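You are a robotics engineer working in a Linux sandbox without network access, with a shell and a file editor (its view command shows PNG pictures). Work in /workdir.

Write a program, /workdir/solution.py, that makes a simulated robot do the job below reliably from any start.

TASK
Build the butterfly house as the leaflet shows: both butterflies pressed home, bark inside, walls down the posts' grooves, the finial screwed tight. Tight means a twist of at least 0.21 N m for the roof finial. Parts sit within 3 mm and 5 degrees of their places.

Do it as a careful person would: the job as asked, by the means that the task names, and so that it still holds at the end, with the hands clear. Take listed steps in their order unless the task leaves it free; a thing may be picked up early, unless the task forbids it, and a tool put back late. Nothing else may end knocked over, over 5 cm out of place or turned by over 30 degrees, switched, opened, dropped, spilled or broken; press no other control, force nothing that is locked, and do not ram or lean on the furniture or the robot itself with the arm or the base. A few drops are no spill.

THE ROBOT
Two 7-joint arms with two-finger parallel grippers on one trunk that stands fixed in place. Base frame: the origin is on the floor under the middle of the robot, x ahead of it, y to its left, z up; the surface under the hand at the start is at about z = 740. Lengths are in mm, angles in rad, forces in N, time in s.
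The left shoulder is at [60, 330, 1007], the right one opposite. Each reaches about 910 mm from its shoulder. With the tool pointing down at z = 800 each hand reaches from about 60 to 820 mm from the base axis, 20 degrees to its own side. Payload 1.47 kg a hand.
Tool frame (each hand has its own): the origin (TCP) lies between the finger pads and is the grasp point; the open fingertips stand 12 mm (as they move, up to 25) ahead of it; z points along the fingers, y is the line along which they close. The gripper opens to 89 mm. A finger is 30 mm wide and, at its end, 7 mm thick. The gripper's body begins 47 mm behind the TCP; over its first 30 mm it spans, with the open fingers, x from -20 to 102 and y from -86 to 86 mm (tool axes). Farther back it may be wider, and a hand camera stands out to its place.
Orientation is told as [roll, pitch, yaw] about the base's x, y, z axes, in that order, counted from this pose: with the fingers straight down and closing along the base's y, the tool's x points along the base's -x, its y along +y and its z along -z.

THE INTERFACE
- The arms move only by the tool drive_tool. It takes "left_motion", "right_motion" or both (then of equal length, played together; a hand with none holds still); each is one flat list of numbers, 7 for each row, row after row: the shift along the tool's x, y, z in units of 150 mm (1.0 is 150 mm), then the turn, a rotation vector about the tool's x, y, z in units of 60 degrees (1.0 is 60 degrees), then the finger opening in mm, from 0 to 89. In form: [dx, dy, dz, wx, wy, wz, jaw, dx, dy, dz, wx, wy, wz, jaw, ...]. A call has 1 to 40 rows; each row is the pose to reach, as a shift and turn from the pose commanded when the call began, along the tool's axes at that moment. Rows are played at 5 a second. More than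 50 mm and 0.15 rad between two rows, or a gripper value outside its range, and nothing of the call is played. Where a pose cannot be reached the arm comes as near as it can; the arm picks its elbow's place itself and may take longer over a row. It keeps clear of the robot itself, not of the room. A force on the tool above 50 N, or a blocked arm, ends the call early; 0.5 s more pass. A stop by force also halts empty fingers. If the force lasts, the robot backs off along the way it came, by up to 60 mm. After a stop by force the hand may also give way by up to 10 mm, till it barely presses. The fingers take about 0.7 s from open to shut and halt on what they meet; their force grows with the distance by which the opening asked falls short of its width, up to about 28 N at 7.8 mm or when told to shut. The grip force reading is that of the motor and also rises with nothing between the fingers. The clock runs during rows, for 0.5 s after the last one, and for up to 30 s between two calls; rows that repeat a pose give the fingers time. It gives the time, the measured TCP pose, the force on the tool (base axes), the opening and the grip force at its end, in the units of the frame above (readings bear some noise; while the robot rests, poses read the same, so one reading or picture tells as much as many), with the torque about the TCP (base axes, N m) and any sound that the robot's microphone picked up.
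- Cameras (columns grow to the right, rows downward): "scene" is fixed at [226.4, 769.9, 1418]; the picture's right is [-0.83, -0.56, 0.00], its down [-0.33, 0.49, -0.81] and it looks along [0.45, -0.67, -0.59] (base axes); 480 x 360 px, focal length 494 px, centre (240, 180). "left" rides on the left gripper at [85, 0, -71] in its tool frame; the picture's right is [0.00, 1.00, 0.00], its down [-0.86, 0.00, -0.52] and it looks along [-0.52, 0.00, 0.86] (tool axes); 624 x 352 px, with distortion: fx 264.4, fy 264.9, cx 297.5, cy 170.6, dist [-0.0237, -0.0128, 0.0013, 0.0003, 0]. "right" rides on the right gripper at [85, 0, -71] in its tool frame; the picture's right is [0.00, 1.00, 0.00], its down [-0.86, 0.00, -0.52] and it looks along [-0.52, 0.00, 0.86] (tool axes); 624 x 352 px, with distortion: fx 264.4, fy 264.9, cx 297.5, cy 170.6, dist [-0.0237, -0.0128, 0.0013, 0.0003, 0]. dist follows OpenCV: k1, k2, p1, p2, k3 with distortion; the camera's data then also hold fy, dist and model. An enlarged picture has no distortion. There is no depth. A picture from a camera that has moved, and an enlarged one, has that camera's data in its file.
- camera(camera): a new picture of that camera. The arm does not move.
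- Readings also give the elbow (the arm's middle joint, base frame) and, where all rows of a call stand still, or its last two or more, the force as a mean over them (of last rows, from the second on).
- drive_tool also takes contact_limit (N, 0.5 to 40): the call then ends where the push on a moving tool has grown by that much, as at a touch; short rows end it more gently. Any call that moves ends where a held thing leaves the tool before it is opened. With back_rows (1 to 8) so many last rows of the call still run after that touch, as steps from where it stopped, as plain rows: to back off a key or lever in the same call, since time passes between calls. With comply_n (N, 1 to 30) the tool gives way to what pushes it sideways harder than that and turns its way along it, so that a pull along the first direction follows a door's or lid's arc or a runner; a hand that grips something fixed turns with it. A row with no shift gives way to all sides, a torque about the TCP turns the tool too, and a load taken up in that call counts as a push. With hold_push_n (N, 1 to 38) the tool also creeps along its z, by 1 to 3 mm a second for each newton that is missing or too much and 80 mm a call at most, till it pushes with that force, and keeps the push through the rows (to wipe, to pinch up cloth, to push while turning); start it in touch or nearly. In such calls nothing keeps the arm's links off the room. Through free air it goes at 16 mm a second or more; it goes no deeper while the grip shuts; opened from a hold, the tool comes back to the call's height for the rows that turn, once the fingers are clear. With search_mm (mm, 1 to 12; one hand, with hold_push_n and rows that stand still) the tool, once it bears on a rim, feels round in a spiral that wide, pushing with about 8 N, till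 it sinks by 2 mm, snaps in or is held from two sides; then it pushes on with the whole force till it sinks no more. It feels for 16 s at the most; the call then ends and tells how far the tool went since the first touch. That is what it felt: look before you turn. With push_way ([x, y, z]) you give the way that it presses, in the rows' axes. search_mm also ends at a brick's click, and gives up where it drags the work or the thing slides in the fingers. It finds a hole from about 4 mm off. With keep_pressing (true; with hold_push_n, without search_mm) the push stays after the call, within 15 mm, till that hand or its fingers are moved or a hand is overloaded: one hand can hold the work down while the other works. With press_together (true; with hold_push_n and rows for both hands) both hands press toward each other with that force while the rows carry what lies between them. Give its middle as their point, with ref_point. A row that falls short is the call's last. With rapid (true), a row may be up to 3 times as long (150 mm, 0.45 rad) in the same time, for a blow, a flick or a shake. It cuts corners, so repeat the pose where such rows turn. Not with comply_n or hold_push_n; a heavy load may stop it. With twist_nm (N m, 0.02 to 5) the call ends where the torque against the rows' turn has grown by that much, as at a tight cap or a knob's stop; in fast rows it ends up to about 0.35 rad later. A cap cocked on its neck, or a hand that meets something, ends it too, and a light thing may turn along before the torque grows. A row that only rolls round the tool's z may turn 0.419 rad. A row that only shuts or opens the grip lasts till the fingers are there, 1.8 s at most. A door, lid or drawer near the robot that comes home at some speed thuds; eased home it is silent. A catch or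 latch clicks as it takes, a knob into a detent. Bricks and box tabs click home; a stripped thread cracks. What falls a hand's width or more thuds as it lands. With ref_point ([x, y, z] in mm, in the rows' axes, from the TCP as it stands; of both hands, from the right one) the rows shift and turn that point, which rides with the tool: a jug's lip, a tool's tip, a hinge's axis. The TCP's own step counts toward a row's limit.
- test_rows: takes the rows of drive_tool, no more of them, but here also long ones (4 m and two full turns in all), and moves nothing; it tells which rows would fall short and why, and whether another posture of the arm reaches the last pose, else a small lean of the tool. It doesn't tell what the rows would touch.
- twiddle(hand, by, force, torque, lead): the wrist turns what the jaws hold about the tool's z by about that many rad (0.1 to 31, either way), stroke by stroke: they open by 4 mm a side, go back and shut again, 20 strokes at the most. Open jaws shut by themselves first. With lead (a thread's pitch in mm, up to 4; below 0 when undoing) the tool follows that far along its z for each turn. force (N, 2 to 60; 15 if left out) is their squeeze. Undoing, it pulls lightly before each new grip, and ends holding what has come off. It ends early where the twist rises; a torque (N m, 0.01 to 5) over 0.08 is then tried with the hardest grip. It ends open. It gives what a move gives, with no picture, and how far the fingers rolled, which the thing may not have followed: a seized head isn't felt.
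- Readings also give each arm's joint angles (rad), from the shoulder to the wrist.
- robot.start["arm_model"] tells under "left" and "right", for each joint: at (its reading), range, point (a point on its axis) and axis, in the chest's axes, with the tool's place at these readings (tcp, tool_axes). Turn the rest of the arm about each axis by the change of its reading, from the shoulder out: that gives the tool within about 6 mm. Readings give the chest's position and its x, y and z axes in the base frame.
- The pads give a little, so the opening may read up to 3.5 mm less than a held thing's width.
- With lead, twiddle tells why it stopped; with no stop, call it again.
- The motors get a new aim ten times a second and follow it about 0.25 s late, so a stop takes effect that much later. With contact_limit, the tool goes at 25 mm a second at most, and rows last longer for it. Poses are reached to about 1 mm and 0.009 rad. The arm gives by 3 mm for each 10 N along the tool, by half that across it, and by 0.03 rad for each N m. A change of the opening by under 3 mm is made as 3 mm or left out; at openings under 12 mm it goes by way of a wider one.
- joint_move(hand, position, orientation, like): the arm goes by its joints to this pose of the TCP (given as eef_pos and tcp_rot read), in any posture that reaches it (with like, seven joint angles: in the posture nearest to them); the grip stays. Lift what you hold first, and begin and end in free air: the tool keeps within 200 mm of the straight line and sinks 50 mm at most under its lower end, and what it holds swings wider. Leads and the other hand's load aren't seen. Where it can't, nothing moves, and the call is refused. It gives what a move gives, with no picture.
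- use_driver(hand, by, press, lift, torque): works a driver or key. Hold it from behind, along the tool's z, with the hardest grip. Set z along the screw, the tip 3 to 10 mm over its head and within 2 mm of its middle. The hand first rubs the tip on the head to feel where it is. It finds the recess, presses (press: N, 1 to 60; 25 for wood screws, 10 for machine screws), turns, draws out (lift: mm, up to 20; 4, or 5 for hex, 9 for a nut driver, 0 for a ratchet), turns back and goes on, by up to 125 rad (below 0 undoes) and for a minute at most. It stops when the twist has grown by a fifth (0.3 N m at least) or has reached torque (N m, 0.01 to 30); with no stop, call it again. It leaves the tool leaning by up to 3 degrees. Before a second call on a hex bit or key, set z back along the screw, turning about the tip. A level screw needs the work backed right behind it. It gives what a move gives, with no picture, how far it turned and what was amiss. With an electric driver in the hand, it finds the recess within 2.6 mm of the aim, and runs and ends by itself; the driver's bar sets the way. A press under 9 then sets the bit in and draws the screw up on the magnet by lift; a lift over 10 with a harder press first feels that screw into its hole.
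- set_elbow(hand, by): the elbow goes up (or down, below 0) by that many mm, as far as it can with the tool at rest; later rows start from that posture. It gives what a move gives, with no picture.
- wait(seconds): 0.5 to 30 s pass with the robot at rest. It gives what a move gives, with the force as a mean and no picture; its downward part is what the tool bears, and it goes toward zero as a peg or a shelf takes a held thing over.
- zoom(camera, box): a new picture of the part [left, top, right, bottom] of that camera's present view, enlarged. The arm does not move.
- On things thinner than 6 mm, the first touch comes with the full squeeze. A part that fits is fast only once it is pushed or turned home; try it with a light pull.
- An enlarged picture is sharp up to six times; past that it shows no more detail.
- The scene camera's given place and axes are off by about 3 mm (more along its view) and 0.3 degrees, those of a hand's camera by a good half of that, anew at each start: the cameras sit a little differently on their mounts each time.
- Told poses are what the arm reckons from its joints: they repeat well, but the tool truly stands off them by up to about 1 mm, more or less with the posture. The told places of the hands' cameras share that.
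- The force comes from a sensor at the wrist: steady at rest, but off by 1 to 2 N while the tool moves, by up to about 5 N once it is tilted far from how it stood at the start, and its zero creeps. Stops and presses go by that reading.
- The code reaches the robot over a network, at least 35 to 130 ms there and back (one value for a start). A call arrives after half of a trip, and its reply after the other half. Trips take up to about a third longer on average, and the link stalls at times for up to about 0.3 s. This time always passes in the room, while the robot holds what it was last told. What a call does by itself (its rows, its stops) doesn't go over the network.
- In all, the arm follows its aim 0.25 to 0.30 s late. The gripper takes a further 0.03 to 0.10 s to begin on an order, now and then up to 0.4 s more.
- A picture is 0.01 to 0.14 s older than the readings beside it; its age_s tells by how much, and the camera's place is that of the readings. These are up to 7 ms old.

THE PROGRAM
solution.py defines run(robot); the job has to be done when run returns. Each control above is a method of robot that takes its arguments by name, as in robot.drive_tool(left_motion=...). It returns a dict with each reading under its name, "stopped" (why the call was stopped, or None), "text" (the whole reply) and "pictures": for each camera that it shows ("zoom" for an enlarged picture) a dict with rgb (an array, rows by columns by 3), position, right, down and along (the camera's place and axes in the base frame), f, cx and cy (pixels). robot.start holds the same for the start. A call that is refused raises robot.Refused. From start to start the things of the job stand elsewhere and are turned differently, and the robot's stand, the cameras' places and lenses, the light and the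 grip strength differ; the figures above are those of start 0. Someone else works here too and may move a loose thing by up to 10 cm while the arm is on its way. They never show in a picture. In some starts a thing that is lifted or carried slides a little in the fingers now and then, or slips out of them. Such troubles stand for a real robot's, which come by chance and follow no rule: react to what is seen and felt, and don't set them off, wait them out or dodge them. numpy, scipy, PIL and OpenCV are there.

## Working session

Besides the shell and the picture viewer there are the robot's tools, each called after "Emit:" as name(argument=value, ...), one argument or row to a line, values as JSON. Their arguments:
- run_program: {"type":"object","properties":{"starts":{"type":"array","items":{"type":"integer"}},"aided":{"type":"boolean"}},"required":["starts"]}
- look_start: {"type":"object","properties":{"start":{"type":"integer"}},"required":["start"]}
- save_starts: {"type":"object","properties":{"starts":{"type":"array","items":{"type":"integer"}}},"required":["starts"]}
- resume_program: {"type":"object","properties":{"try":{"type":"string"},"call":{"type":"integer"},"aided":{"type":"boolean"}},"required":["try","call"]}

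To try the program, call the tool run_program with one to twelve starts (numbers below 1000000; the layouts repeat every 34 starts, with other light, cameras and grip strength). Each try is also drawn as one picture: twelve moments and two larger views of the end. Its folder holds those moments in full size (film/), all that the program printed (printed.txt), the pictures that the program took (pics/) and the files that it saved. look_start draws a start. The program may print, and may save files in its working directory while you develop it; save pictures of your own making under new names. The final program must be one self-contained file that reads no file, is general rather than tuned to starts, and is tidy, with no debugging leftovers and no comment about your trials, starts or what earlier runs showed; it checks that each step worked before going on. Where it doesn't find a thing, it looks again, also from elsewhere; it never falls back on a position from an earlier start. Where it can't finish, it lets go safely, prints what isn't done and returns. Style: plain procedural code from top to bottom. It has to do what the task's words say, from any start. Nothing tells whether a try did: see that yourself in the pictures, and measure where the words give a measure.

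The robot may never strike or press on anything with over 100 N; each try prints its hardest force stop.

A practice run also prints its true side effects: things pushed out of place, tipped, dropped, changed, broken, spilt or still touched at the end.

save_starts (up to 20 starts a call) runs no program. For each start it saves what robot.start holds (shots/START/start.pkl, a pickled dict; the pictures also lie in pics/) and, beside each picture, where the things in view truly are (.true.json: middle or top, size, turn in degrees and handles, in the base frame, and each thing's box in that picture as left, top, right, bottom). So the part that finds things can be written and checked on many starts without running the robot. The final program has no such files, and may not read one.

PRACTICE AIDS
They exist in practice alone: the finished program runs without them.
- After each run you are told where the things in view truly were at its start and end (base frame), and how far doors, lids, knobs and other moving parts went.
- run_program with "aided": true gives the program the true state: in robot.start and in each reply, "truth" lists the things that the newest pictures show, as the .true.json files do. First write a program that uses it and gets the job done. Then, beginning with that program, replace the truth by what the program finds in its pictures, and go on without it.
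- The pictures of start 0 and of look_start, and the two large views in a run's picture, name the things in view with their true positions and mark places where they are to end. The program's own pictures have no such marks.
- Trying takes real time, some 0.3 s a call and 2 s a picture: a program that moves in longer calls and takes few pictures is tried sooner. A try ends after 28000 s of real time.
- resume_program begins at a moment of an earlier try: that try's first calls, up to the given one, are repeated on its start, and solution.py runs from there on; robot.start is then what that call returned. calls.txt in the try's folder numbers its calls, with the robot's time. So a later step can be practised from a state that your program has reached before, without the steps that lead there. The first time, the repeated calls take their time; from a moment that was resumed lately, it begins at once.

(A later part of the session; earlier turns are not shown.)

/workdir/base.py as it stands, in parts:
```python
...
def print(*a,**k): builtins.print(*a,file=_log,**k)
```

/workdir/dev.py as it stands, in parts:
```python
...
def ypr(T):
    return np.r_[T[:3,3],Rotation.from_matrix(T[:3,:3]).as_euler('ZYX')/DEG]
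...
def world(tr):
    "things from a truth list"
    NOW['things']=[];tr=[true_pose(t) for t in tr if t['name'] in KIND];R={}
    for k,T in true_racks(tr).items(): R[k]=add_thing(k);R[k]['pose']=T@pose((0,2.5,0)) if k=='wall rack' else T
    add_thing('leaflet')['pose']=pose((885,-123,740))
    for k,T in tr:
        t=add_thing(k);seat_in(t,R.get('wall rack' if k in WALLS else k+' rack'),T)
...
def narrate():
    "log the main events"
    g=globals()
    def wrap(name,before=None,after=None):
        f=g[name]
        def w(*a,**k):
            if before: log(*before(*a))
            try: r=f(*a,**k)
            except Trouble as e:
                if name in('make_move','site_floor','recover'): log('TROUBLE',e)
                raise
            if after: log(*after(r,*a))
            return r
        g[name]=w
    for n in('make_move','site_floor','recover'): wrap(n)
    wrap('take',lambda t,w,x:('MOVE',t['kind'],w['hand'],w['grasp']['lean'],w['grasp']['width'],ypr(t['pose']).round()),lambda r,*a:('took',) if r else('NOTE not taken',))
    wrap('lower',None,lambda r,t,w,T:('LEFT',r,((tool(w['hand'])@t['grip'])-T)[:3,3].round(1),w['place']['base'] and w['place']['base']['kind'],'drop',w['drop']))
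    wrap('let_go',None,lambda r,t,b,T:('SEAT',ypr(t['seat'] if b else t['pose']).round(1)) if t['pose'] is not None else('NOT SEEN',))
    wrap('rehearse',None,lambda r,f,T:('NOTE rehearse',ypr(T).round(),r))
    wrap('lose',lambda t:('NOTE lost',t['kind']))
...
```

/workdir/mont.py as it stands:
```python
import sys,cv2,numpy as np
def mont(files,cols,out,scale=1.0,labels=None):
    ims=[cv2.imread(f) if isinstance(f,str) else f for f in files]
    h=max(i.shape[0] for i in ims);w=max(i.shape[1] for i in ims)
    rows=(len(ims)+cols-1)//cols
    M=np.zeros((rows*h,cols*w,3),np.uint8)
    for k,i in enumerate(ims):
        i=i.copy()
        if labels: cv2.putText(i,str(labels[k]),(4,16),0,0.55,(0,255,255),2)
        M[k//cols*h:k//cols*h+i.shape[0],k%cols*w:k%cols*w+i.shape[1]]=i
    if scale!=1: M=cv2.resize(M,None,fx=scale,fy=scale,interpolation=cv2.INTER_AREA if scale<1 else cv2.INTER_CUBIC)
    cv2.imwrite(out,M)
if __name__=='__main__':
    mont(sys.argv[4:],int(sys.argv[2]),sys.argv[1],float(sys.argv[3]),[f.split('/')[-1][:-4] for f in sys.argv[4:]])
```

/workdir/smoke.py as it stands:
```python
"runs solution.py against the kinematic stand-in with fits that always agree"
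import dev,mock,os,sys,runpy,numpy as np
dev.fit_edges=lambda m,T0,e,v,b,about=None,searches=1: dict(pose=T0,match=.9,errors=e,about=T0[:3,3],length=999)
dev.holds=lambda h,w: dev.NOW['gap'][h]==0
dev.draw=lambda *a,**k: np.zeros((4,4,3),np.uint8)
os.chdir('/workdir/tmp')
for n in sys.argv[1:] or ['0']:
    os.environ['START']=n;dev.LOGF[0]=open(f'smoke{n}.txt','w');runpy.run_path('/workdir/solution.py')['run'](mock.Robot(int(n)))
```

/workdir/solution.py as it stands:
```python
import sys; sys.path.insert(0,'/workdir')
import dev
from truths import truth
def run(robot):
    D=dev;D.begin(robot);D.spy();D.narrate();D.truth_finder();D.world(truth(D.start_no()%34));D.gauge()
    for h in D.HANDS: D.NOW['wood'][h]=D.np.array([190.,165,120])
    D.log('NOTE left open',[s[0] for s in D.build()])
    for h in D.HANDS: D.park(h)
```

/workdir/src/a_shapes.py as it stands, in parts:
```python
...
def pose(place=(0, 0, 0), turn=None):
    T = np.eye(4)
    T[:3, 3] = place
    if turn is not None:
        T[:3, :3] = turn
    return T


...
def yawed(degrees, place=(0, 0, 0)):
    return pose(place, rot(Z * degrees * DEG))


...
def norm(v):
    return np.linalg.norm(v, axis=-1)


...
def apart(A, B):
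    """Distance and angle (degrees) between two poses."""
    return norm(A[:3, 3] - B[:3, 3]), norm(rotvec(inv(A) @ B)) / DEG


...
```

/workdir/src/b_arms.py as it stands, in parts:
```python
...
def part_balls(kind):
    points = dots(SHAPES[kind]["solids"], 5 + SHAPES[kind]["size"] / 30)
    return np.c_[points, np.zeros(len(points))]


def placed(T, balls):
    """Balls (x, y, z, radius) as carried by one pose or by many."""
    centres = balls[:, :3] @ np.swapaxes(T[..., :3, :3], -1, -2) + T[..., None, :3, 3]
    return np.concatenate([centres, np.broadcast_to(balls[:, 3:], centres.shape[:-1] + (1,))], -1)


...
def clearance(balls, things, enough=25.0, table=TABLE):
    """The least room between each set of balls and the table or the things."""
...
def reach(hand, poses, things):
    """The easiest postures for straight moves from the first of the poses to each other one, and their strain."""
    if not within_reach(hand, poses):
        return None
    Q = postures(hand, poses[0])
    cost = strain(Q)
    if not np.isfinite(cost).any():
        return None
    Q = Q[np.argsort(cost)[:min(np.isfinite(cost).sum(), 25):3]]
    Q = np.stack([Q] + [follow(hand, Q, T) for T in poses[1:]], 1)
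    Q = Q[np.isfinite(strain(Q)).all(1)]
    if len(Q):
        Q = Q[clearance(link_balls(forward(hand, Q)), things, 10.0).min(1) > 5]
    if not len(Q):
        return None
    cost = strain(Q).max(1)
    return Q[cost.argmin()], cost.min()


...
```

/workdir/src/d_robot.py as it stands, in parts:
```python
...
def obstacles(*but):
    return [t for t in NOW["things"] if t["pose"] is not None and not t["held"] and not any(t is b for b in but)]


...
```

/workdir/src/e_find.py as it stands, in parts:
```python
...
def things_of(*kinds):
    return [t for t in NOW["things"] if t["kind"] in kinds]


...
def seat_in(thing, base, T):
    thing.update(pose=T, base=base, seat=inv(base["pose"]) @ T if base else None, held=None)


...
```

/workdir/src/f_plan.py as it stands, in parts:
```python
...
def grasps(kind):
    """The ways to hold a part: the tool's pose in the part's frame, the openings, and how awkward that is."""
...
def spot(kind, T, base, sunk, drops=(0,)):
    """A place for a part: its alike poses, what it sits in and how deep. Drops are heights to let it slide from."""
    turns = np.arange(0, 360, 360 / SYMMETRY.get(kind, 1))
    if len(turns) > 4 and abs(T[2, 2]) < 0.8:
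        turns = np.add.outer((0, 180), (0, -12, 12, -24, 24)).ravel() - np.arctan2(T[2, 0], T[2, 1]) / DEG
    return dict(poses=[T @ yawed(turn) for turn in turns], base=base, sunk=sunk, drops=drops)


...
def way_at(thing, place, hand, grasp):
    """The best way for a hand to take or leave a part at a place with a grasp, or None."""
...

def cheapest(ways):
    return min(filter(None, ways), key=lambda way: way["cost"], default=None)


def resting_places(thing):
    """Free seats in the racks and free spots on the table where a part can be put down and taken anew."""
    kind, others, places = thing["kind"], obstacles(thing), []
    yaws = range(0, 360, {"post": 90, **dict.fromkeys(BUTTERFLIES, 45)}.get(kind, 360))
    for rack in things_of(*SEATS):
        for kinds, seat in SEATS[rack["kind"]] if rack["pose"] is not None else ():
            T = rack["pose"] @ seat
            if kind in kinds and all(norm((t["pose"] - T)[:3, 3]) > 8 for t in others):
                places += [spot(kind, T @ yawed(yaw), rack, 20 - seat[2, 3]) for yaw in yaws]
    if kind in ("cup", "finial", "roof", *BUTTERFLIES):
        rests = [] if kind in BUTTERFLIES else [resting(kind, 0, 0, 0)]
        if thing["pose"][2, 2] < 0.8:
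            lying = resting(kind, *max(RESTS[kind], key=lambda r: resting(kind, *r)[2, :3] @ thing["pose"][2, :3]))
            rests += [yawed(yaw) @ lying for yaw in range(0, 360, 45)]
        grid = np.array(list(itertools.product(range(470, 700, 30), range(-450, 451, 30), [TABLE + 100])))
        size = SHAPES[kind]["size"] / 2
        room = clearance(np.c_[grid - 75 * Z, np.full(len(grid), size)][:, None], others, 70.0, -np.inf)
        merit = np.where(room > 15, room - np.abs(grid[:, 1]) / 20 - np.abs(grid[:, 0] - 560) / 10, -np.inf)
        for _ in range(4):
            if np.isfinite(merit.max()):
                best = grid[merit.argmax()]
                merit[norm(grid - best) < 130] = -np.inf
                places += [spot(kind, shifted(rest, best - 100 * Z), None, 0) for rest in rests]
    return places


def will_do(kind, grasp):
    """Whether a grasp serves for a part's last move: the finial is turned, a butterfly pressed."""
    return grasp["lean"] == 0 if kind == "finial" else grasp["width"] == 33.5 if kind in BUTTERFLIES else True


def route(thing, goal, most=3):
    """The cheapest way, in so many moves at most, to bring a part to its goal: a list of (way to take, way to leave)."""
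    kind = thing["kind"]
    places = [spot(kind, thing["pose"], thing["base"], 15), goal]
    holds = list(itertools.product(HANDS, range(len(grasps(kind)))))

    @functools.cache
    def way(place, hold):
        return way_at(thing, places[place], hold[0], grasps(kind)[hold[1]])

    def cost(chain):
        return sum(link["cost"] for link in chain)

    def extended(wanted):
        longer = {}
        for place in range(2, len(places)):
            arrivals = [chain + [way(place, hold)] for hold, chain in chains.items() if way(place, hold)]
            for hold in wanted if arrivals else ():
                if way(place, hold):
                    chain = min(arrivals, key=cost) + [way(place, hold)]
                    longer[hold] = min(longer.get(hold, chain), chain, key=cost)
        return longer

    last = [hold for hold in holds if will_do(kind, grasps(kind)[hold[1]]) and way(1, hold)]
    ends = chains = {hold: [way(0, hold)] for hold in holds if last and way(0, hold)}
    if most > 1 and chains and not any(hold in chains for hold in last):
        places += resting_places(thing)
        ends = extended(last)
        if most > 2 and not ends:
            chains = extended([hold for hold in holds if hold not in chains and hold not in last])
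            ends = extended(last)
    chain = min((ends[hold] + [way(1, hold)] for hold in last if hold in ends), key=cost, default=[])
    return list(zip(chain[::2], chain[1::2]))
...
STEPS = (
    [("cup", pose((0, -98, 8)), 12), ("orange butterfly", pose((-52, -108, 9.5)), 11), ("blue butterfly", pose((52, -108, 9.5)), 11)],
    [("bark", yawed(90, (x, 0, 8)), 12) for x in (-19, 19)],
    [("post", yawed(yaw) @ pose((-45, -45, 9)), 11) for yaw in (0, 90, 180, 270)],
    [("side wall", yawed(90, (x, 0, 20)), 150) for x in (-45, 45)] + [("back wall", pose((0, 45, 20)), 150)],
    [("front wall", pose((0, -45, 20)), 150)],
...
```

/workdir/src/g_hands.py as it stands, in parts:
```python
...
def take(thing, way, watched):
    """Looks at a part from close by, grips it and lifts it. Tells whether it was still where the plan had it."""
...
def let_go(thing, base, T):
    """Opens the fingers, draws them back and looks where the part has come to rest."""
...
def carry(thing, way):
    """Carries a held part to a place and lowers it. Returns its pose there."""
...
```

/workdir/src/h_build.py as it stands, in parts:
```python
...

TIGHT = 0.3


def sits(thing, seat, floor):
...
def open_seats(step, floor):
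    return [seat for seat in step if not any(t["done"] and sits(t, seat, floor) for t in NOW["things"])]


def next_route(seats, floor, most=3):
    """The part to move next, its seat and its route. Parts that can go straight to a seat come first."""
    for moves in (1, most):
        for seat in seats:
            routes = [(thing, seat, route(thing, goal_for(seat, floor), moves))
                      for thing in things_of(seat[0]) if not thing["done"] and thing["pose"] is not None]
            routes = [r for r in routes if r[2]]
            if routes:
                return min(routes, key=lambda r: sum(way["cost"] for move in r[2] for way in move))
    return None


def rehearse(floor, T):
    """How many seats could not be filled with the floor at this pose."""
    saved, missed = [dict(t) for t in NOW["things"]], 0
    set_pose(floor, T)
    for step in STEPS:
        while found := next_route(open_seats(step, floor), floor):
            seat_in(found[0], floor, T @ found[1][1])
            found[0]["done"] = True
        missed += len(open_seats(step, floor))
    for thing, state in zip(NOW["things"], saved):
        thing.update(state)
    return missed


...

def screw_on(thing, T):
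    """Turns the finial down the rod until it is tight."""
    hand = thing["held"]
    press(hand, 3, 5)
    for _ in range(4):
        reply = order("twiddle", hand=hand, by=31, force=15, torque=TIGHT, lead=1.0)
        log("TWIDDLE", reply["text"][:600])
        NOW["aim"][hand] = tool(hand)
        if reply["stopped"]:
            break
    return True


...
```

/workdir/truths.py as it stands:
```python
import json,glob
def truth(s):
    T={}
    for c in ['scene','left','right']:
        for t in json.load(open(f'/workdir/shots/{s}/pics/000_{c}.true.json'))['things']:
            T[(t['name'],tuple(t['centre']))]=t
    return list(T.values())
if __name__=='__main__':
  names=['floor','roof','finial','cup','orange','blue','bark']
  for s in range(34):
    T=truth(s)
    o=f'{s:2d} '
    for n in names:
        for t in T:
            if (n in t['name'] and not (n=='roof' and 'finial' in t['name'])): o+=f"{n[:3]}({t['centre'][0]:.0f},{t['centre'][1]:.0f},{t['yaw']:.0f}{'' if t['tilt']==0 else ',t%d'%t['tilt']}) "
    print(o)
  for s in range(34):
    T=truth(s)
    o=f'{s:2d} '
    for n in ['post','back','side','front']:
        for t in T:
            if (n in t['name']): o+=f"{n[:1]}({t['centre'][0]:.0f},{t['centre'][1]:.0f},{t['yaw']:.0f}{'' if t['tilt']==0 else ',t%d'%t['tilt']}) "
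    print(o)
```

View /workdir/tmp/a.png

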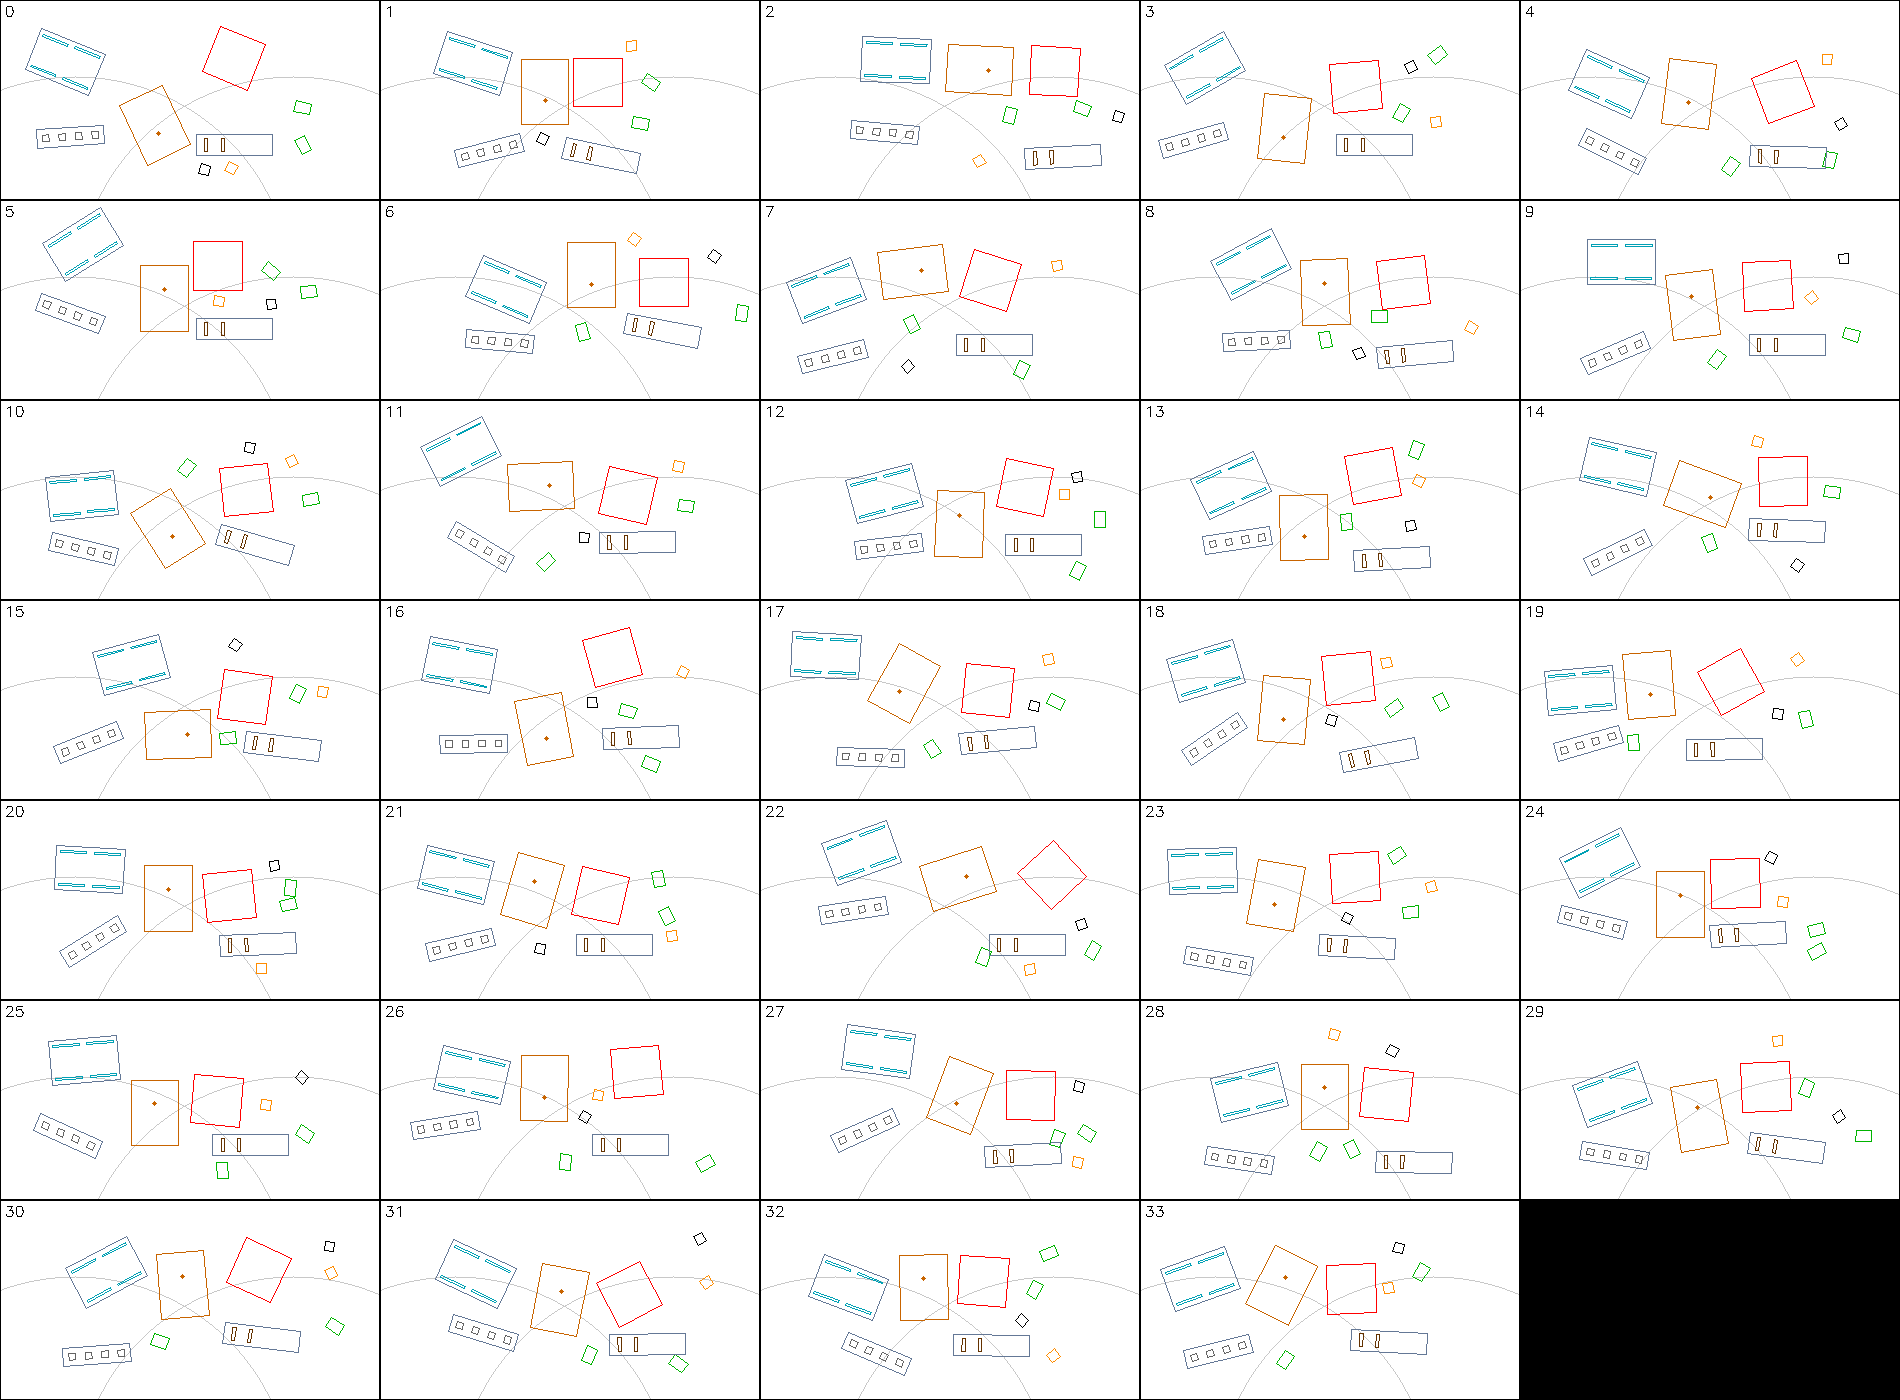

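```bash
cd /workdir; python3 - <<'E'
def sub(f,a,b):
    s=open(f).read();assert s.count(a)==1,(f,a,s.count(a));open(f,'w').write(s.replace(a,b))
f='src/f_plan.py'
sub(f,'def resting_places(thing):','def resting_places(thing, *reserved):')
sub(f,'kind, others, places = thing["kind"], obstacles(thing), []','kind, others, places = thing["kind"], obstacles(thing) + list(reserved), []')
sub(f,'''    last = [hold for hold in holds if will_do(kind, grasps(kind)[hold[1]]) and way(1, hold)]
''','''    final = goal["base"] is not None and goal["base"]["kind"] == "floor"
    last = [hold for hold in holds if (will_do(kind, grasps(kind)[hold[1]]) or not final) and way(1, hold)]
''')
sub(f,'''    def cost(chain):
        return sum(link["cost"] for link in chain)

''','')
sub(f,'''def cheapest(ways):''','''def cost(chain):
    return sum(way["cost"] for way in chain)


def cheapest(ways):''')
sub(f,'''    cost = strain''','''    cost = strain''') if 0 else None
f='src/h_build.py'
s=open(f).read()
i=s.index('def rehearse(');j=s.index('def screw_on(')
s=s[:i]+'''def in_the_way(floor, T):
    """The small parts that lie where the floor would."""
    return [t for t in obstacles(floor) if t["kind"] in SMALL and t["base"] is None
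            and clearance(placed(t["pose"], part_balls(t["kind"])), [dict(floor, pose=T)], 20.0, -np.inf) < 14]


def move_aside(thing, reserved):
    """The best move that puts a part out of the way, ready for its last move."""
    ready = [(hand, grasp) for hand in HANDS for grasp in grasps(thing["kind"]) if will_do(thing["kind"], grasp)]
    places = [place for place in resting_places(thing, reserved) if any(way_at(thing, place, *hold) for hold in ready)]
    return min((move for place in places for move in route(thing, place, 1)), key=cost, default=None)


def rehearse(floor, T):
    """Plans the job with the floor at this pose. Returns how many seats would stay open, and the moves that lay it there."""
    saved, moves, missed = [dict(t) for t in NOW["things"]], [], 0
    for thing in in_the_way(floor, T) + [floor] if T is not floor["pose"] else ():
        move = move_aside(thing, dict(floor, pose=T)) if thing is not floor \\
            else next(iter(route(floor, spot("floor", T, None, 0), 1)), None)
        if move is None:
            missed = np.inf
            break
        moves.append((thing, *move))
        seat_in(thing, move[1]["place"]["base"], move[1]["pose"])
    for step in STEPS if not missed else ():
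        while found := next_route(open_seats(step, floor), floor):
            seat_in(found[0], floor, T @ found[1][1])
            found[0]["done"] = True
        missed += len(open_seats(step, floor))
    for thing, state in zip(NOW["things"], saved):
        thing.update(state)
    return missed, moves


def floor_spots(floor):
    """Spots for the floor, those first at which both hands can work well."""
    outline = part_balls("floor")[part_balls("floor")[:, 2] > 15][::3]
    grid = np.array(list(itertools.product(range(490, 620, 10), range(-200, 221, 15), range(-180, 180, 10))))
    poses = np.array([yawed(yaw, (x, y, TABLE)) for x, y, yaw in grid])
    balls = placed(poses, outline)
    room = clearance(balls, [t for t in obstacles(floor) if t["kind"] not in SMALL], 70.0, -np.inf)
    costs = np.abs(grid[:, 0] - 530) / 25 + np.abs(np.abs(grid[:, 2]) - 90) / 20 + 60 / room.clip(1) \\
        + norm(poses[:, :3, 3] - floor["pose"][:3, 3]) / 150 + norm(poses[:, :3, 0] - floor["pose"][:3, 0]) / 3
    for thing in obstacles(floor):
        if thing["kind"] in SMALL:
            costs += 1.5 * (clearance(balls, [thing], 20.0, -np.inf) < 15)
    costs[(room < 10) | (balls[..., 0].min(1) < 410)] = np.inf
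    while np.isfinite(costs.min()):
        best = poses[costs.argmin()]
        yield best
        costs[(norm(poses[:, :3, 3] - best[:3, 3]) < 35) & (poses[:, :3, 0] @ best[:3, 0] > 0.93)] = np.inf


def site_floor(floor):
    """Lays the floor where the hands can reach all of the house. Tells whether it lies so."""
    missed, moves = rehearse(floor, floor["pose"])
    best = (missed + 0.5 * (floor["pose"][0, 3] > 595), moves)
    for T in itertools.islice(floor_spots(floor), 12):
        if best[0] > 0:
            best = min(best, rehearse(floor, T), key=lambda option: option[0])
    for thing, pick, drop in best[1]:
        if not take(thing, pick, drop["pose"][:3, 3]):
            return False
        let_go(thing, drop["place"]["base"], carry(thing, drop))
        if thing["pose"] is None or apart(thing["pose"], drop["pose"])[0] > 12:
            return False
    return True


'''+s[j:]
s=s.replace('TIGHT = 0.3\n','TIGHT = 0.3\nSMALL = ("cup", "finial", *BUTTERFLIES)\n')
s=s.replace('key=lambda r: sum(way["cost"] for move in r[2] for way in move))','key=lambda r: sum(map(cost, r[2])))')
open(f,'w').write(s)
sub('dev.py',"('NOTE rehearse',ypr(T).round(),r)","('NOTE rehearse',ypr(T)[[0,1,3]].round(),r[0],[m[0]['kind'] for m in r[1]])")
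E
cat > t6.py <<'E'
import dev
from dev import *
from truths import truth
for s in map(int,sys.argv[1:]):
    world(truth(s));fl=things_of('floor')[0];t0=time.time();out=[]
    m,mv=rehearse(fl,fl['pose']);best=(m+.5*(fl['pose'][0,3]>595),mv,fl['pose']);out.append(m)
    for T in itertools.islice(floor_spots(fl),12):
        if best[0]>0:
            r=rehearse(fl,T);out.append(r[0]);best=min(best,(*r,T),key=lambda o:o[0])
    for t,a,b in best[1]: seat_in(t,b['place']['base'],b['pose'])
    o=[]
    for step in STEPS:
        while found:=next_route(open_seats(step,fl),fl):
            t,seat,r=found;seat_in(t,fl,fl['pose']@seat[1]);t['done']=True
            o.append(seat[0][:2]+':'+'>'.join(a['hand'][0]+str(a['grasp']['lean']) for a,b in r))
        o+=[x[0].upper() for x in open_seats(step,fl)]
    print(s,'%.0fs'%(time.time()-t0),out,ypr(best[2])[[0,1,3]].round().astype(int),[m[0]['kind'][:3] for m in best[1]],' '.join(x for x in o if '>' in x or x.isupper() or int(x.split(':')[1][1:])>22),flush=True)
E
export OMP_NUM_THREADS=1; (python3 t6.py $(seq 0 2 33) > tmp/o1 2>&1 & python3 t6.py $(seq 1 2 33) > tmp/o2 2>&1; wait); sort -n tmp/o1 tmp/o2
```

```text
Still running in the background as job /tmp/bash_jobs.1000/837de176f685 (pid 3684).
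```

```bash
cd /workdir; sort -n tmp/o1 tmp/o2
```

```text
0 23s [0] [540  76 115] [] or:r60>l20 bl:r40>l0 ba:r35 ba:r0>l35 fi:r45>r0
1 52s [2, inf, inf, inf, inf, inf, inf, inf, inf, inf, inf, inf, 3] [639  60  90] [] ORANGE BUTTERFLY BLUE BUTTERFLY ba:r35 ba:l35 fi:l110>l45>l0
2 28s [5, 0] [540 -80  90] ['cup', 'flo'] or:r60>r0 bl:r40>r0 ba:r35 ba:r35 si:l40 fi:r45>r0
3 21s [0] [528 125  84] [] or:r40>r0 bl:r40>l0 ba:l35 ba:l35 fi:r45>l0
4 41s [1, 0] [530  25  90] ['ora', 'flo'] bl:r40>r20 ba:r35 ba:l35 fi:r60>r45>r0
5 29s [2, 0] [550 100 -90] ['flo'] or:r60>r0 bl:r40>r0 ba:l35 ba:r35 si:l40>l20 fi:r70>l45>l0
6 28s [3, 0] [530 -65  90] ['blu', 'flo'] or:r40>r0 ba:r35 ba:r35 fi:r60>r45>r0
7 32s [4, inf, 0] [560  70  90] ['blu', 'flo'] or:r90>r20>r0 ba:r35 ba:l35 fi:l45>r0
8 62s [2, inf, inf, inf, inf, inf, inf, inf, inf, inf, inf, inf, inf] [703   0 -88] [] or:r80>r20>r0 bl:r90>r20>r0 ba:r70 ba:r35 po:r45 po:l45 si:l40 si:r40 BACK WALL FINIAL
9 35s [1, 0] [550  55 -90] ['ora', 'flo'] bl:r60>r0 ba:l35 ba:r35 fi:r110>r45>r0
10 22s [0] [532  34 122] [] or:r100>r20>r0 bl:r60>r20 ba:r35 ba:r35 fi:r45>r0
11 41s [4, inf, inf, inf, 0] [550  55 -90] ['ora', 'flo'] bl:r80>r0 ba:l35 ba:r35 si:l40>l0 fi:l90>l45>l0
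12 30s [0, 0] [550 -35 -90] ['flo'] or:r40>r0 bl:r90>r20>r0 ba:l35 ba:r35 fi:r70>r45>r0
13 27s [1, 0] [530  40  90] ['blu', 'flo'] or:r20>r0 ba:r35 ba:l35 fi:l45>l0
14 35s [5, 0] [530 -20  90] ['ora', 'flo'] bl:r60>r0 ba:r35 ba:l35 fi:r90>r45>r0
15 35s [1, 0] [530  25  90] ['flo'] or:l40>r40>r0 bl:r60>r20 ba:r35 ba:l35 si:l40 fi:r130>r45>r0
16 23s [0] [526  56 101] [] or:r60>r0 bl:l60>r20 ba:r35 ba:l35 fi:r90>r45>r0
17 33s [3, 0] [610 130  90] ['flo'] or:r80>l20 bl:r60>l0 ba:r35 ba:l35 fi:r70>r45>l0
18 25s [0] [583 127  85] [] or:r40>l0 bl:r60>l0 ba:r35 ba:l35 fi:r90>r45>l0
19 48s [0, 1, 0] [560 130 -90] ['ora', 'flo'] bl:r20>r0 ba:r50 ba:l35 fi:r70>r45>l0
20 34s [2, 0] [550  70 -90] ['flo'] or:r20>r0 bl:r60>r0 ba:r70 ba:r35 fi:r60>r45>r0
21 57s [4, inf, inf, inf, inf, inf, inf, inf, inf, 1, 0] [600 115 100] ['flo'] or:r40>l0 bl:r40>l0 ba:r35 ba:l35 fi:r110>r45>l0
22 27s [4, 0] [530 -20  90] ['blu', 'flo'] or:r40>r0 ba:r35 ba:l35 si:l40 fi:r45>r0
23 38s [0, 0] [530 100  90] ['flo'] or:l20>r0 bl:r40>l0 ba:r35 ba:l35 fi:r60>r45>r0
24 30s [1, 0] [550 115 -90] ['flo'] or:r60>l20 bl:r60>r0 ba:l35 ba:r35 fi:r90>l45>l0
25 35s [2, 0] [550 130 -90] ['flo'] or:r80>r0 bl:r40>r0 ba:r70 ba:r35 fi:r90>r45>l0
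26 33s [4, 0] [530  85  90] ['blu', 'flo'] or:r20>r0 bl:r0>r20 ba:r35 ba:l35 fi:r90>r45>r0
28 46s [2, inf, inf, inf, inf, 0] [550  55  60] ['blu', 'flo'] cu:r45>r0 or:r80>r0 bl:r0>r20 ba:l35 ba:l35 fi:r45>r0
30 32s [4, inf, 0] [550  -5 -90] ['ora', 'flo'] bl:r60>r0 ba:l35 ba:r35 fi:r90>r45>r0
32 32s [3, 0] [560  55 -80] ['flo'] or:r60>r0 bl:r20>r0 ba:l35 ba:r35 fi:r60>r45>r0
```

```bash
cd /workdir; kill -- -$(cat /tmp/bash_jobs.1000/837de176f685/pid) 2>/dev/null; python3 - <<'E'
def sub(f,a,b):
    s=open(f).read();assert s.count(a)==1,(f,a,s.count(a));open(f,'w').write(s.replace(a,b))
sub('src/h_build.py','''    """The best move that puts a part out of the way, ready for its last move."""
    ready = [(hand, grasp) for hand in HANDS for grasp in grasps(thing["kind"]) if will_do(thing["kind"], grasp)]
    places = [place for place in resting_places(thing, reserved) if any(way_at(thing, place, *hold) for hold in ready)]
    return min((move for place in places for move in route(thing, place, 1)), key=cost, default=None)
''','''    """The best move that puts a part out of the way, if it can be so that it is ready for its last move."""
    last = [(hand, grasp) for hand in HANDS for grasp in grasps(thing["kind"]) if will_do(thing["kind"], grasp)]
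    places = resting_places(thing, reserved)
    ready = [place for place in places if any(way_at(thing, place, *hold) for hold in last)]
    return min(moves_to(thing, ready) or moves_to(thing, places), key=cost, default=None)
''')
sub('src/h_build.py','''        move = move_aside(thing, dict(floor, pose=T)) if thing is not floor \\
            else next(iter(route(floor, spot("floor", T, None, 0), 1)), None)
''','''        move = move_aside(thing, dict(floor, pose=T)) if thing is not floor \\
            else min(moves_to(floor, [spot("floor", T, None, 0)]), key=cost, default=None)
''')
sub('src/f_plan.py','''def route(thing''','''def moves_to(thing, places):
    """All single moves that bring a part to one of these places."""
    here = spot(thing["kind"], thing["pose"], thing["base"], 15)
    picks = filter(None, (way_at(thing, here, hand, grasp) for hand in HANDS for grasp in grasps(thing["kind"])))
    return [(pick, drop) for pick in picks for place in places
            for drop in [way_at(thing, place, pick["hand"], pick["grasp"])] if drop]


def route(thing''')
sub('src/f_plan.py','''    final = goal["base"] is not None and goal["base"]["kind"] == "floor"
    last = [hold for hold in holds if (will_do(kind, grasps(kind)[hold[1]]) or not final) and way(1, hold)]
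''','''    last = [hold for hold in holds if will_do(kind, grasps(kind)[hold[1]]) and way(1, hold)]
''')
E
export OMP_NUM_THREADS=1; (timeout 500 python3 t6.py 1 27 31 > tmp/o1 2>&1 & timeout 500 python3 t6.py 8 29 33 > tmp/o2 2>&1; wait); sort -n tmp/o1 tmp/o2
```

```text
1 55s [2, 1, 1, 2, 0] [610 130  70] ['fin', 'flo'] or:r60>l0 bl:r40>l0 ba:l35 ba:l35 fi:l45>l0
8 32s [2, 0] [550  -5 -90] ['fin', 'blu', 'flo'] or:r80>r20>r0 bl:l100>r40>r0 ba:r70 ba:r35 si:l40>l0
27 159s [4, 1, 1, 1, 1, 1, 1, 1, 1, 1, 1, 1, 1] [530  -5  90] ['flo'] or:r60>r0 BLUE BUTTERFLY ba:r35 ba:l35 si:l40 ba:l40 fi:r90>r45>r0
29 33s [1, 0] [530  25  90] ['flo'] or:r20>r0 bl:r60>r20 ba:r35 ba:l35 fi:r60>r45>r0
31 25s [5, 0] [550  25 -90] ['ora', 'flo'] bl:r80>r0 ba:r50 ba:r35 fi:r45>r0
33 64s [6, 2, 1, 0] [530  40 120] ['ora', 'flo'] or:r0>r0 bl:r20>r20 ba:r35 ba:r35 fi:r110>r45>r0
```

```bash
cd /workdir; export OMP_NUM_THREADS=1; time (python3 smoke.py 4 & python3 smoke.py 2; wait); grep -E "TROUBLE|NOTE" tmp/smoke4.txt tmp/smoke2.txt | cut -c1-120
```

```text
tmp/smoke4.txt:   1.4 NOTE rehearse [632.  51.  83.] 1 []
tmp/smoke4.txt:   1.4 NOTE rehearse [530.  25.  90.] 0 ['orange butterfly', 'floor']
tmp/smoke4.txt: 358.8 NOTE left open []
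tmp/smoke2.txt:   1.4 NOTE rehearse [ 736. -139.  177.] 5 []
tmp/smoke2.txt:   1.4 NOTE rehearse [540. -80.  90.] 0 ['cup', 'floor']
tmp/smoke2.txt: 385.5 NOTE left open []
real	0m51.426s
user	1m26.897s
sys	0m0.560s
```

Emit:
run_program(
  starts=[0,2,4,5],
  aided=true,
)

```text
start 0: the program ran to its end; ended at 357 s after 286 calls; force stops 1, the hardest at 155 N; side effects: bh blue is still touched; picture: runs/016_start0/film.png
truly, at the start (base frame, mm): butterfly house floor middle [570.0, 90.0, 862.0], turned 115.0 degrees; grooved corner post middle [531.0, 421.0, 829.0], turned 94.0 degrees; grooved corner post middle [534.0, 371.0, 829.0], turned 94.0 degrees; grooved corner post middle [538.0, 321.0, 829.0], turned -176.0 degrees; grooved corner post middle [541.0, 271.0, 829.0], turned -176.0 degrees; plain back wall middle [828.0, 392.0, 821.0], turned -112.0 degrees; one-slot side wall middle [735.0, 429.0, 821.0], turned -112.0 degrees; one-slot side wall middle [790.0, 295.0, 821.0], turned -112.0 degrees; three-slot front wall middle [697.0, 332.0, 821.0], turned -112.0 degrees; bark strip middle [510.0, -65.0, 810.0], turned -90.0 degrees; bark strip middle [510.0, -115.0, 810.0], turned -90.0 degrees; butterfly house roof middle [773.0, -149.0, 774.0], turned -22.0 degrees; copper nectar cup middle [440.0, -141.0, 754.0], turned 152.0 degrees; roof finial middle [436.0, -60.0, 754.0], turned -103.0 degrees; orange stem butterfly middle [624.0, -358.0, 752.0], turned -104.0 degrees; blue stem butterfly middle [510.0, -359.0, 752.0], turned -152.0 degrees
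truly, at the end (base frame, mm): butterfly house floor middle [468.0, 578.0, 1137.0], turned -70.0 degrees; grooved corner post middle [531.0, 421.0, 829.0], turned 94.0 degrees; grooved corner post middle [534.0, 371.0, 829.0], turned 94.0 degrees; grooved corner post middle [538.0, 321.0, 829.0], turned -176.0 degrees; grooved corner post middle [541.0, 271.0, 829.0], turned -176.0 degrees; plain back wall middle [828.0, 392.0, 821.0], turned -112.0 degrees; one-slot side wall middle [735.0, 429.0, 821.0], turned -112.0 degrees; one-slot side wall middle [790.0, 295.0, 821.0], turned -112.0 degrees; three-slot front wall middle [697.0, 332.0, 821.0], turned -112.0 degrees; bark strip middle [510.0, -67.0, 810.0], turned -90.0 degrees; bark strip middle [510.0, -117.0, 810.0], turned -90.0 degrees; butterfly house roof middle [773.0, -149.0, 774.0], turned -22.0 degrees; copper nectar cup middle [225.0, -14.0, 60.0], turned 82.0 degrees; roof finial middle [436.0, -60.0, 754.0], turned -103.0 degrees; orange stem butterfly middle [396.0, 551.0, 1042.0], turned -70.0 degrees; blue stem butterfly middle [425.0, 469.0, 1099.0], turned -73.0 degrees
the arm stopped on its way: stopped (left hand): the held thing left the tool; the commanded pose is now the measured one; trying again
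the arm stopped on its way: stopped (left hand): the force on the tool passed its limit at 155 N (the readings are from after the stop); the commanded pose is now the measured one; trying again
the floor is not where it was; trying again
the floor is not where it was; trying again
there is no free way; trying again
there is no free way; trying again
there is no free way; trying again
there is no free way; trying again
there is no free way; trying again
there is no free way; trying again
there is no free way; trying again
there is no free way; trying again
there is no free way; trying again
there is no free way; trying again

start 2: the program ran to its end; ended at 1031 s after 898 calls; force stops 1, the hardest at 50 N; side effects: bh bark a is still touched; picture: runs/016_start2/film.png
truly, at the start (base frame, mm): butterfly house floor middle [738.0, -106.0, 862.0], turned 177.0 degrees; grooved corner post middle [556.0, 257.0, 829.0], turned 85.0 degrees; grooved corner post middle [551.0, 207.0, 829.0], turned 85.0 degrees; grooved corner post middle [547.0, 157.0, 829.0], turned 175.0 degrees; grooved corner post middle [542.0, 107.0, 829.0], turned 175.0 degrees; plain back wall middle [819.0, 198.0, 821.0], turned -92.0 degrees; one-slot side wall middle [719.0, 202.0, 821.0], turned -92.0 degrees; one-slot side wall middle [815.0, 94.0, 821.0], turned -92.0 degrees; three-slot front wall middle [715.0, 98.0, 821.0], turned -92.0 degrees; bark strip middle [470.0, -274.0, 810.0], turned -87.0 degrees; bark strip middle [473.0, -324.0, 810.0], turned -87.0 degrees; butterfly house roof middle [734.0, -333.0, 774.0], turned -93.0 degrees; copper nectar cup middle [462.0, -105.0, 754.0], turned -57.0 degrees; roof finial middle [596.0, -526.0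, 754.0], turned -16.0 degrees; orange stem butterfly middle [620.0, -417.0, 752.0], turned -110.0 degrees; blue stem butterfly middle [600.0, -197.0, 752.0], turned -16.0 degrees
truly, at the end (base frame, mm): butterfly house floor middle [575.0, -80.0, 862.0], turned 90.0 degrees; grooved corner post middle [556.0, 257.0, 829.0], turned 85.0 degrees; grooved corner post middle [551.0, 207.0, 829.0], turned 85.0 degrees; grooved corner post middle [547.0, 157.0, 829.0], turned 175.0 degrees; grooved corner post middle [542.0, 107.0, 829.0], turned 175.0 degrees; plain back wall middle [819.0, 198.0, 821.0], turned -92.0 degrees; one-slot side wall middle [719.0, 202.0, 821.0], turned -92.0 degrees; one-slot side wall middle [815.0, 94.0, 821.0], turned -92.0 degrees; three-slot front wall middle [715.0, 98.0, 821.0], turned -92.0 degrees; bark strip middle [436.0, -439.0, 1103.0], turned -107.0 degrees; bark strip middle [542.0, -100.0, 810.0], turned 90.0 degrees; butterfly house roof middle [734.0, -333.0, 774.0], turned -93.0 degrees; copper nectar cup middle [640.0, -80.0, 762.0], turned -1.0 degrees; roof finial middle [596.0, -526.0, 754.0], turned -16.0 degrees; orange stem butterfly middle [648.0, -132.0, 779.0], turned 91.0 degrees; blue stem butterfly middle [648.0, -28.0, 779.0], turned 90.0 degrees
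the bark would not go in; trying again
the bark has to be brought to its place anew; trying again
the bark has to be brought to its place anew; trying again
the bark has to be brought to its place anew; trying again
the bark would not go in; trying again
the bark would not go in; trying again
no part can be brought to its seat; trying again
the bark has to be brought to its place anew; trying again
the bark has to be brought to its place anew; trying again
the bark would not go in; trying again
the bark has to be brought to its place anew; trying again
the bark has to be brought to its place anew; trying again
the bark has to be brought to its place anew; trying again

start 4: the program ran to its end; ended at 679 s after 563 calls; force stops 0; side effects: none; picture: runs/016_start4/film.png
truly, at the start (base frame, mm): butterfly house floor middle [665.0, 47.0, 862.0], turned 83.0 degrees; grooved corner post middle [523.0, 347.0, 829.0], turned 64.0 degrees; grooved corner post middle [501.0, 302.0, 829.0], turned 64.0 degrees; grooved corner post middle [479.0, 257.0, 829.0], turned 154.0 degrees; grooved corner post middle [457.0, 212.0, 829.0], turned 154.0 degrees; plain back wall middle [762.0, 317.0, 821.0], turned -114.0 degrees; one-slot side wall middle [670.0, 358.0, 821.0], turned -114.0 degrees; one-slot side wall middle [720.0, 222.0, 821.0], turned -114.0 degrees; three-slot front wall middle [628.0, 262.0, 821.0], turned -114.0 degrees; bark strip middle [476.0, -167.0, 810.0], turned -91.0 degrees; bark strip middle [475.0, -217.0, 810.0], turned -91.0 degrees; butterfly house roof middle [671.0, -236.0, 774.0], turned 21.0 degrees; copper nectar cup middle [770.0, -371.0, 754.0], turned -3.0 degrees; roof finial middle [574.0, -413.0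, 754.0], turned 122.0 degrees; orange stem butterfly middle [445.0, -79.0, 752.0], turned 144.0 degrees; blue stem butterfly middle [465.0, -379.0, 764.0], turned -12.0 degrees
truly, at the end (base frame, mm): butterfly house floor middle [565.0, 25.0, 862.0], turned 90.0 degrees; grooved corner post middle [583.0, 280.0, 750.0], turned 169.0 degrees; grooved corner post middle [576.0, 70.0, 829.0], turned -179.0 degrees; grooved corner post middle [469.0, 160.0, 750.0], turned -108.0 degrees; grooved corner post middle [577.0, -20.0, 829.0], turned 91.0 degrees; plain back wall middle [762.0, 317.0, 821.0], turned -114.0 degrees; one-slot side wall middle [670.0, 358.0, 821.0], turned -114.0 degrees; one-slot side wall middle [720.0, 222.0, 821.0], turned -114.0 degrees; three-slot front wall middle [628.0, 262.0, 821.0], turned -114.0 degrees; bark strip middle [532.0, 44.0, 810.0], turned -90.0 degrees; bark strip middle [532.0, 6.0, 810.0], turned 90.0 degrees; butterfly house roof middle [723.0, -168.0, 774.0], turned 20.0 degrees; copper nectar cup middle [630.0, 26.0, 762.0], turned 180.0 degrees; roof finial middle [574.0, -413.0, 754.0], turned 122.0 degrees; orange stem butterfly middle [638.0, -27.0, 779.0], turned 90.0 degrees; blue stem butterfly middle [638.0, 77.0, 779.0], turned 91.0 degrees
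there is no free way; trying again
the post would not go in; trying again
the post would not go in; trying again
the arm stopped on its way: stopped (left hand): the held thing left the tool; the commanded pose is now the measured one; trying again
the arm stopped on its way: stopped (left hand): the held thing left the tool; the commanded pose is now the measured one; trying again
no part can be brought to its seat; trying again
no part can be brought to its seat; trying again
no part can be brought to its seat; trying again
no part can be brought to its seat; trying again
no part can be brought to its seat; trying again
no part can be brought to its seat; trying again
no part can be brought to its seat; trying again
no part can be brought to its seat; trying again
no part can be brought to its seat; trying again
no part can be brought to its seat; trying again
no part can be brought to its seat; trying again
no part can be brought to its seat; trying again
no part can be brought to its seat; trying again
no part can be brought to its seat; trying again
no part can be brought to its seat; trying again

start 5: the program crashed; ended at 222 s after 168 calls; force stops 0; side effects: bh orange is still touched; picture: runs/016_start5/film.png
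truly, at the start (base frame, mm): butterfly house floor middle [652.0, 61.0, 862.0], turned -90.0 degrees; grooved corner post middle [632.0, 418.0, 829.0], turned 70.0 degrees; grooved corner post middle [615.0, 371.0, 829.0], turned 70.0 degrees; grooved corner post middle [598.0, 324.0, 829.0], turned 160.0 degrees; grooved corner post middle [582.0, 277.0, 829.0], turned 160.0 degrees; plain back wall middle [830.0, 379.0, 821.0], turned -58.0 degrees; one-slot side wall middle [745.0, 326.0, 821.0], turned -58.0 degrees; one-slot side wall middle [885.0, 291.0, 821.0], turned -58.0 degrees; three-slot front wall middle [800.0, 238.0, 821.0], turned -58.0 degrees; bark strip middle [560.0, -65.0, 810.0], turned -90.0 degrees; bark strip middle [560.0, -115.0, 810.0], turned -90.0 degrees; butterfly house roof middle [750.0, -100.0, 774.0], turned -90.0 degrees; copper nectar cup middle [643.0, -103.0, 754.0], turned 83.0 degrees; roof finial middle [634.0, -263.0, 754.0], turned 95.0 degrees; orange stem butterfly middle [672.0, -375.0, 752.0], turned -84.0 degrees; blue stem butterfly middle [734.0, -261.0, 752.0], turned -132.0 degrees
truly, at the end (base frame, mm): butterfly house floor middle [617.0, -217.0, 912.0], turned -92.0 degrees; grooved corner post middle [676.0, 507.0, 761.0], turned -115.0 degrees; grooved corner post middle [607.0, 516.0, 750.0], turned 158.0 degrees; grooved corner post middle [542.0, 466.0, 750.0], turned -157.0 degrees; grooved corner post middle [471.0, 363.0, 750.0], turned -157.0 degrees; plain back wall middle [830.0, 379.0, 821.0], turned -58.0 degrees; one-slot side wall middle [742.0, 325.0, 821.0], turned -58.0 degrees; one-slot side wall middle [885.0, 291.0, 821.0], turned -58.0 degrees; three-slot front wall middle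 [797.0, 236.0, 821.0], turned -58.0 degrees; bark strip middle [548.0, -67.0, 810.0], turned -88.0 degrees; bark strip middle [532.0, -128.0, 813.0], turned -86.0 degrees; butterfly house roof middle [750.0, -100.0, 774.0], turned -90.0 degrees; copper nectar cup middle [574.0, -229.0, 801.0], turned -93.0 degrees; orange stem butterfly middle [565.0, -175.0, 809.0], turned -90.0 degrees; blue stem butterfly middle [734.0, -261.0, 752.0], turned -132.0 degrees; bark rack middle [551.0, -158.0, 750.0], turned -88.0 degrees
the floor is not where it was; trying again
the bark rack is not where it was; trying again
a pose is out of reach; trying again
a pose is out of reach; trying again
a pose is out of reach; trying again
a pose is out of reach; trying again
a pose is out of reach; trying again
a pose is out of reach; trying again
a pose is out of reach; trying again
a pose is out of reach; trying again
a pose is out of reach; trying again
a pose is out of reach; trying again
a pose is out of reach; trying again
a pose is out of reach; trying again
a pose is out of reach; trying again
Traceback (most recent call last):
  File "solution.py", line 8, in run
    for h in D.HANDS: D.park(h)
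                      ~~~~~~^^^
  File "/workdir/src/d_robot.py", line 120, in park
    go_to(hand, T)
    ~~~~~^^^^^^^^^
  File "/workdir/src/d_robot.py", line 100, in go_to
    raise Trouble("a pose is out of reach")
dev.Trouble: a pose is out of reach
```

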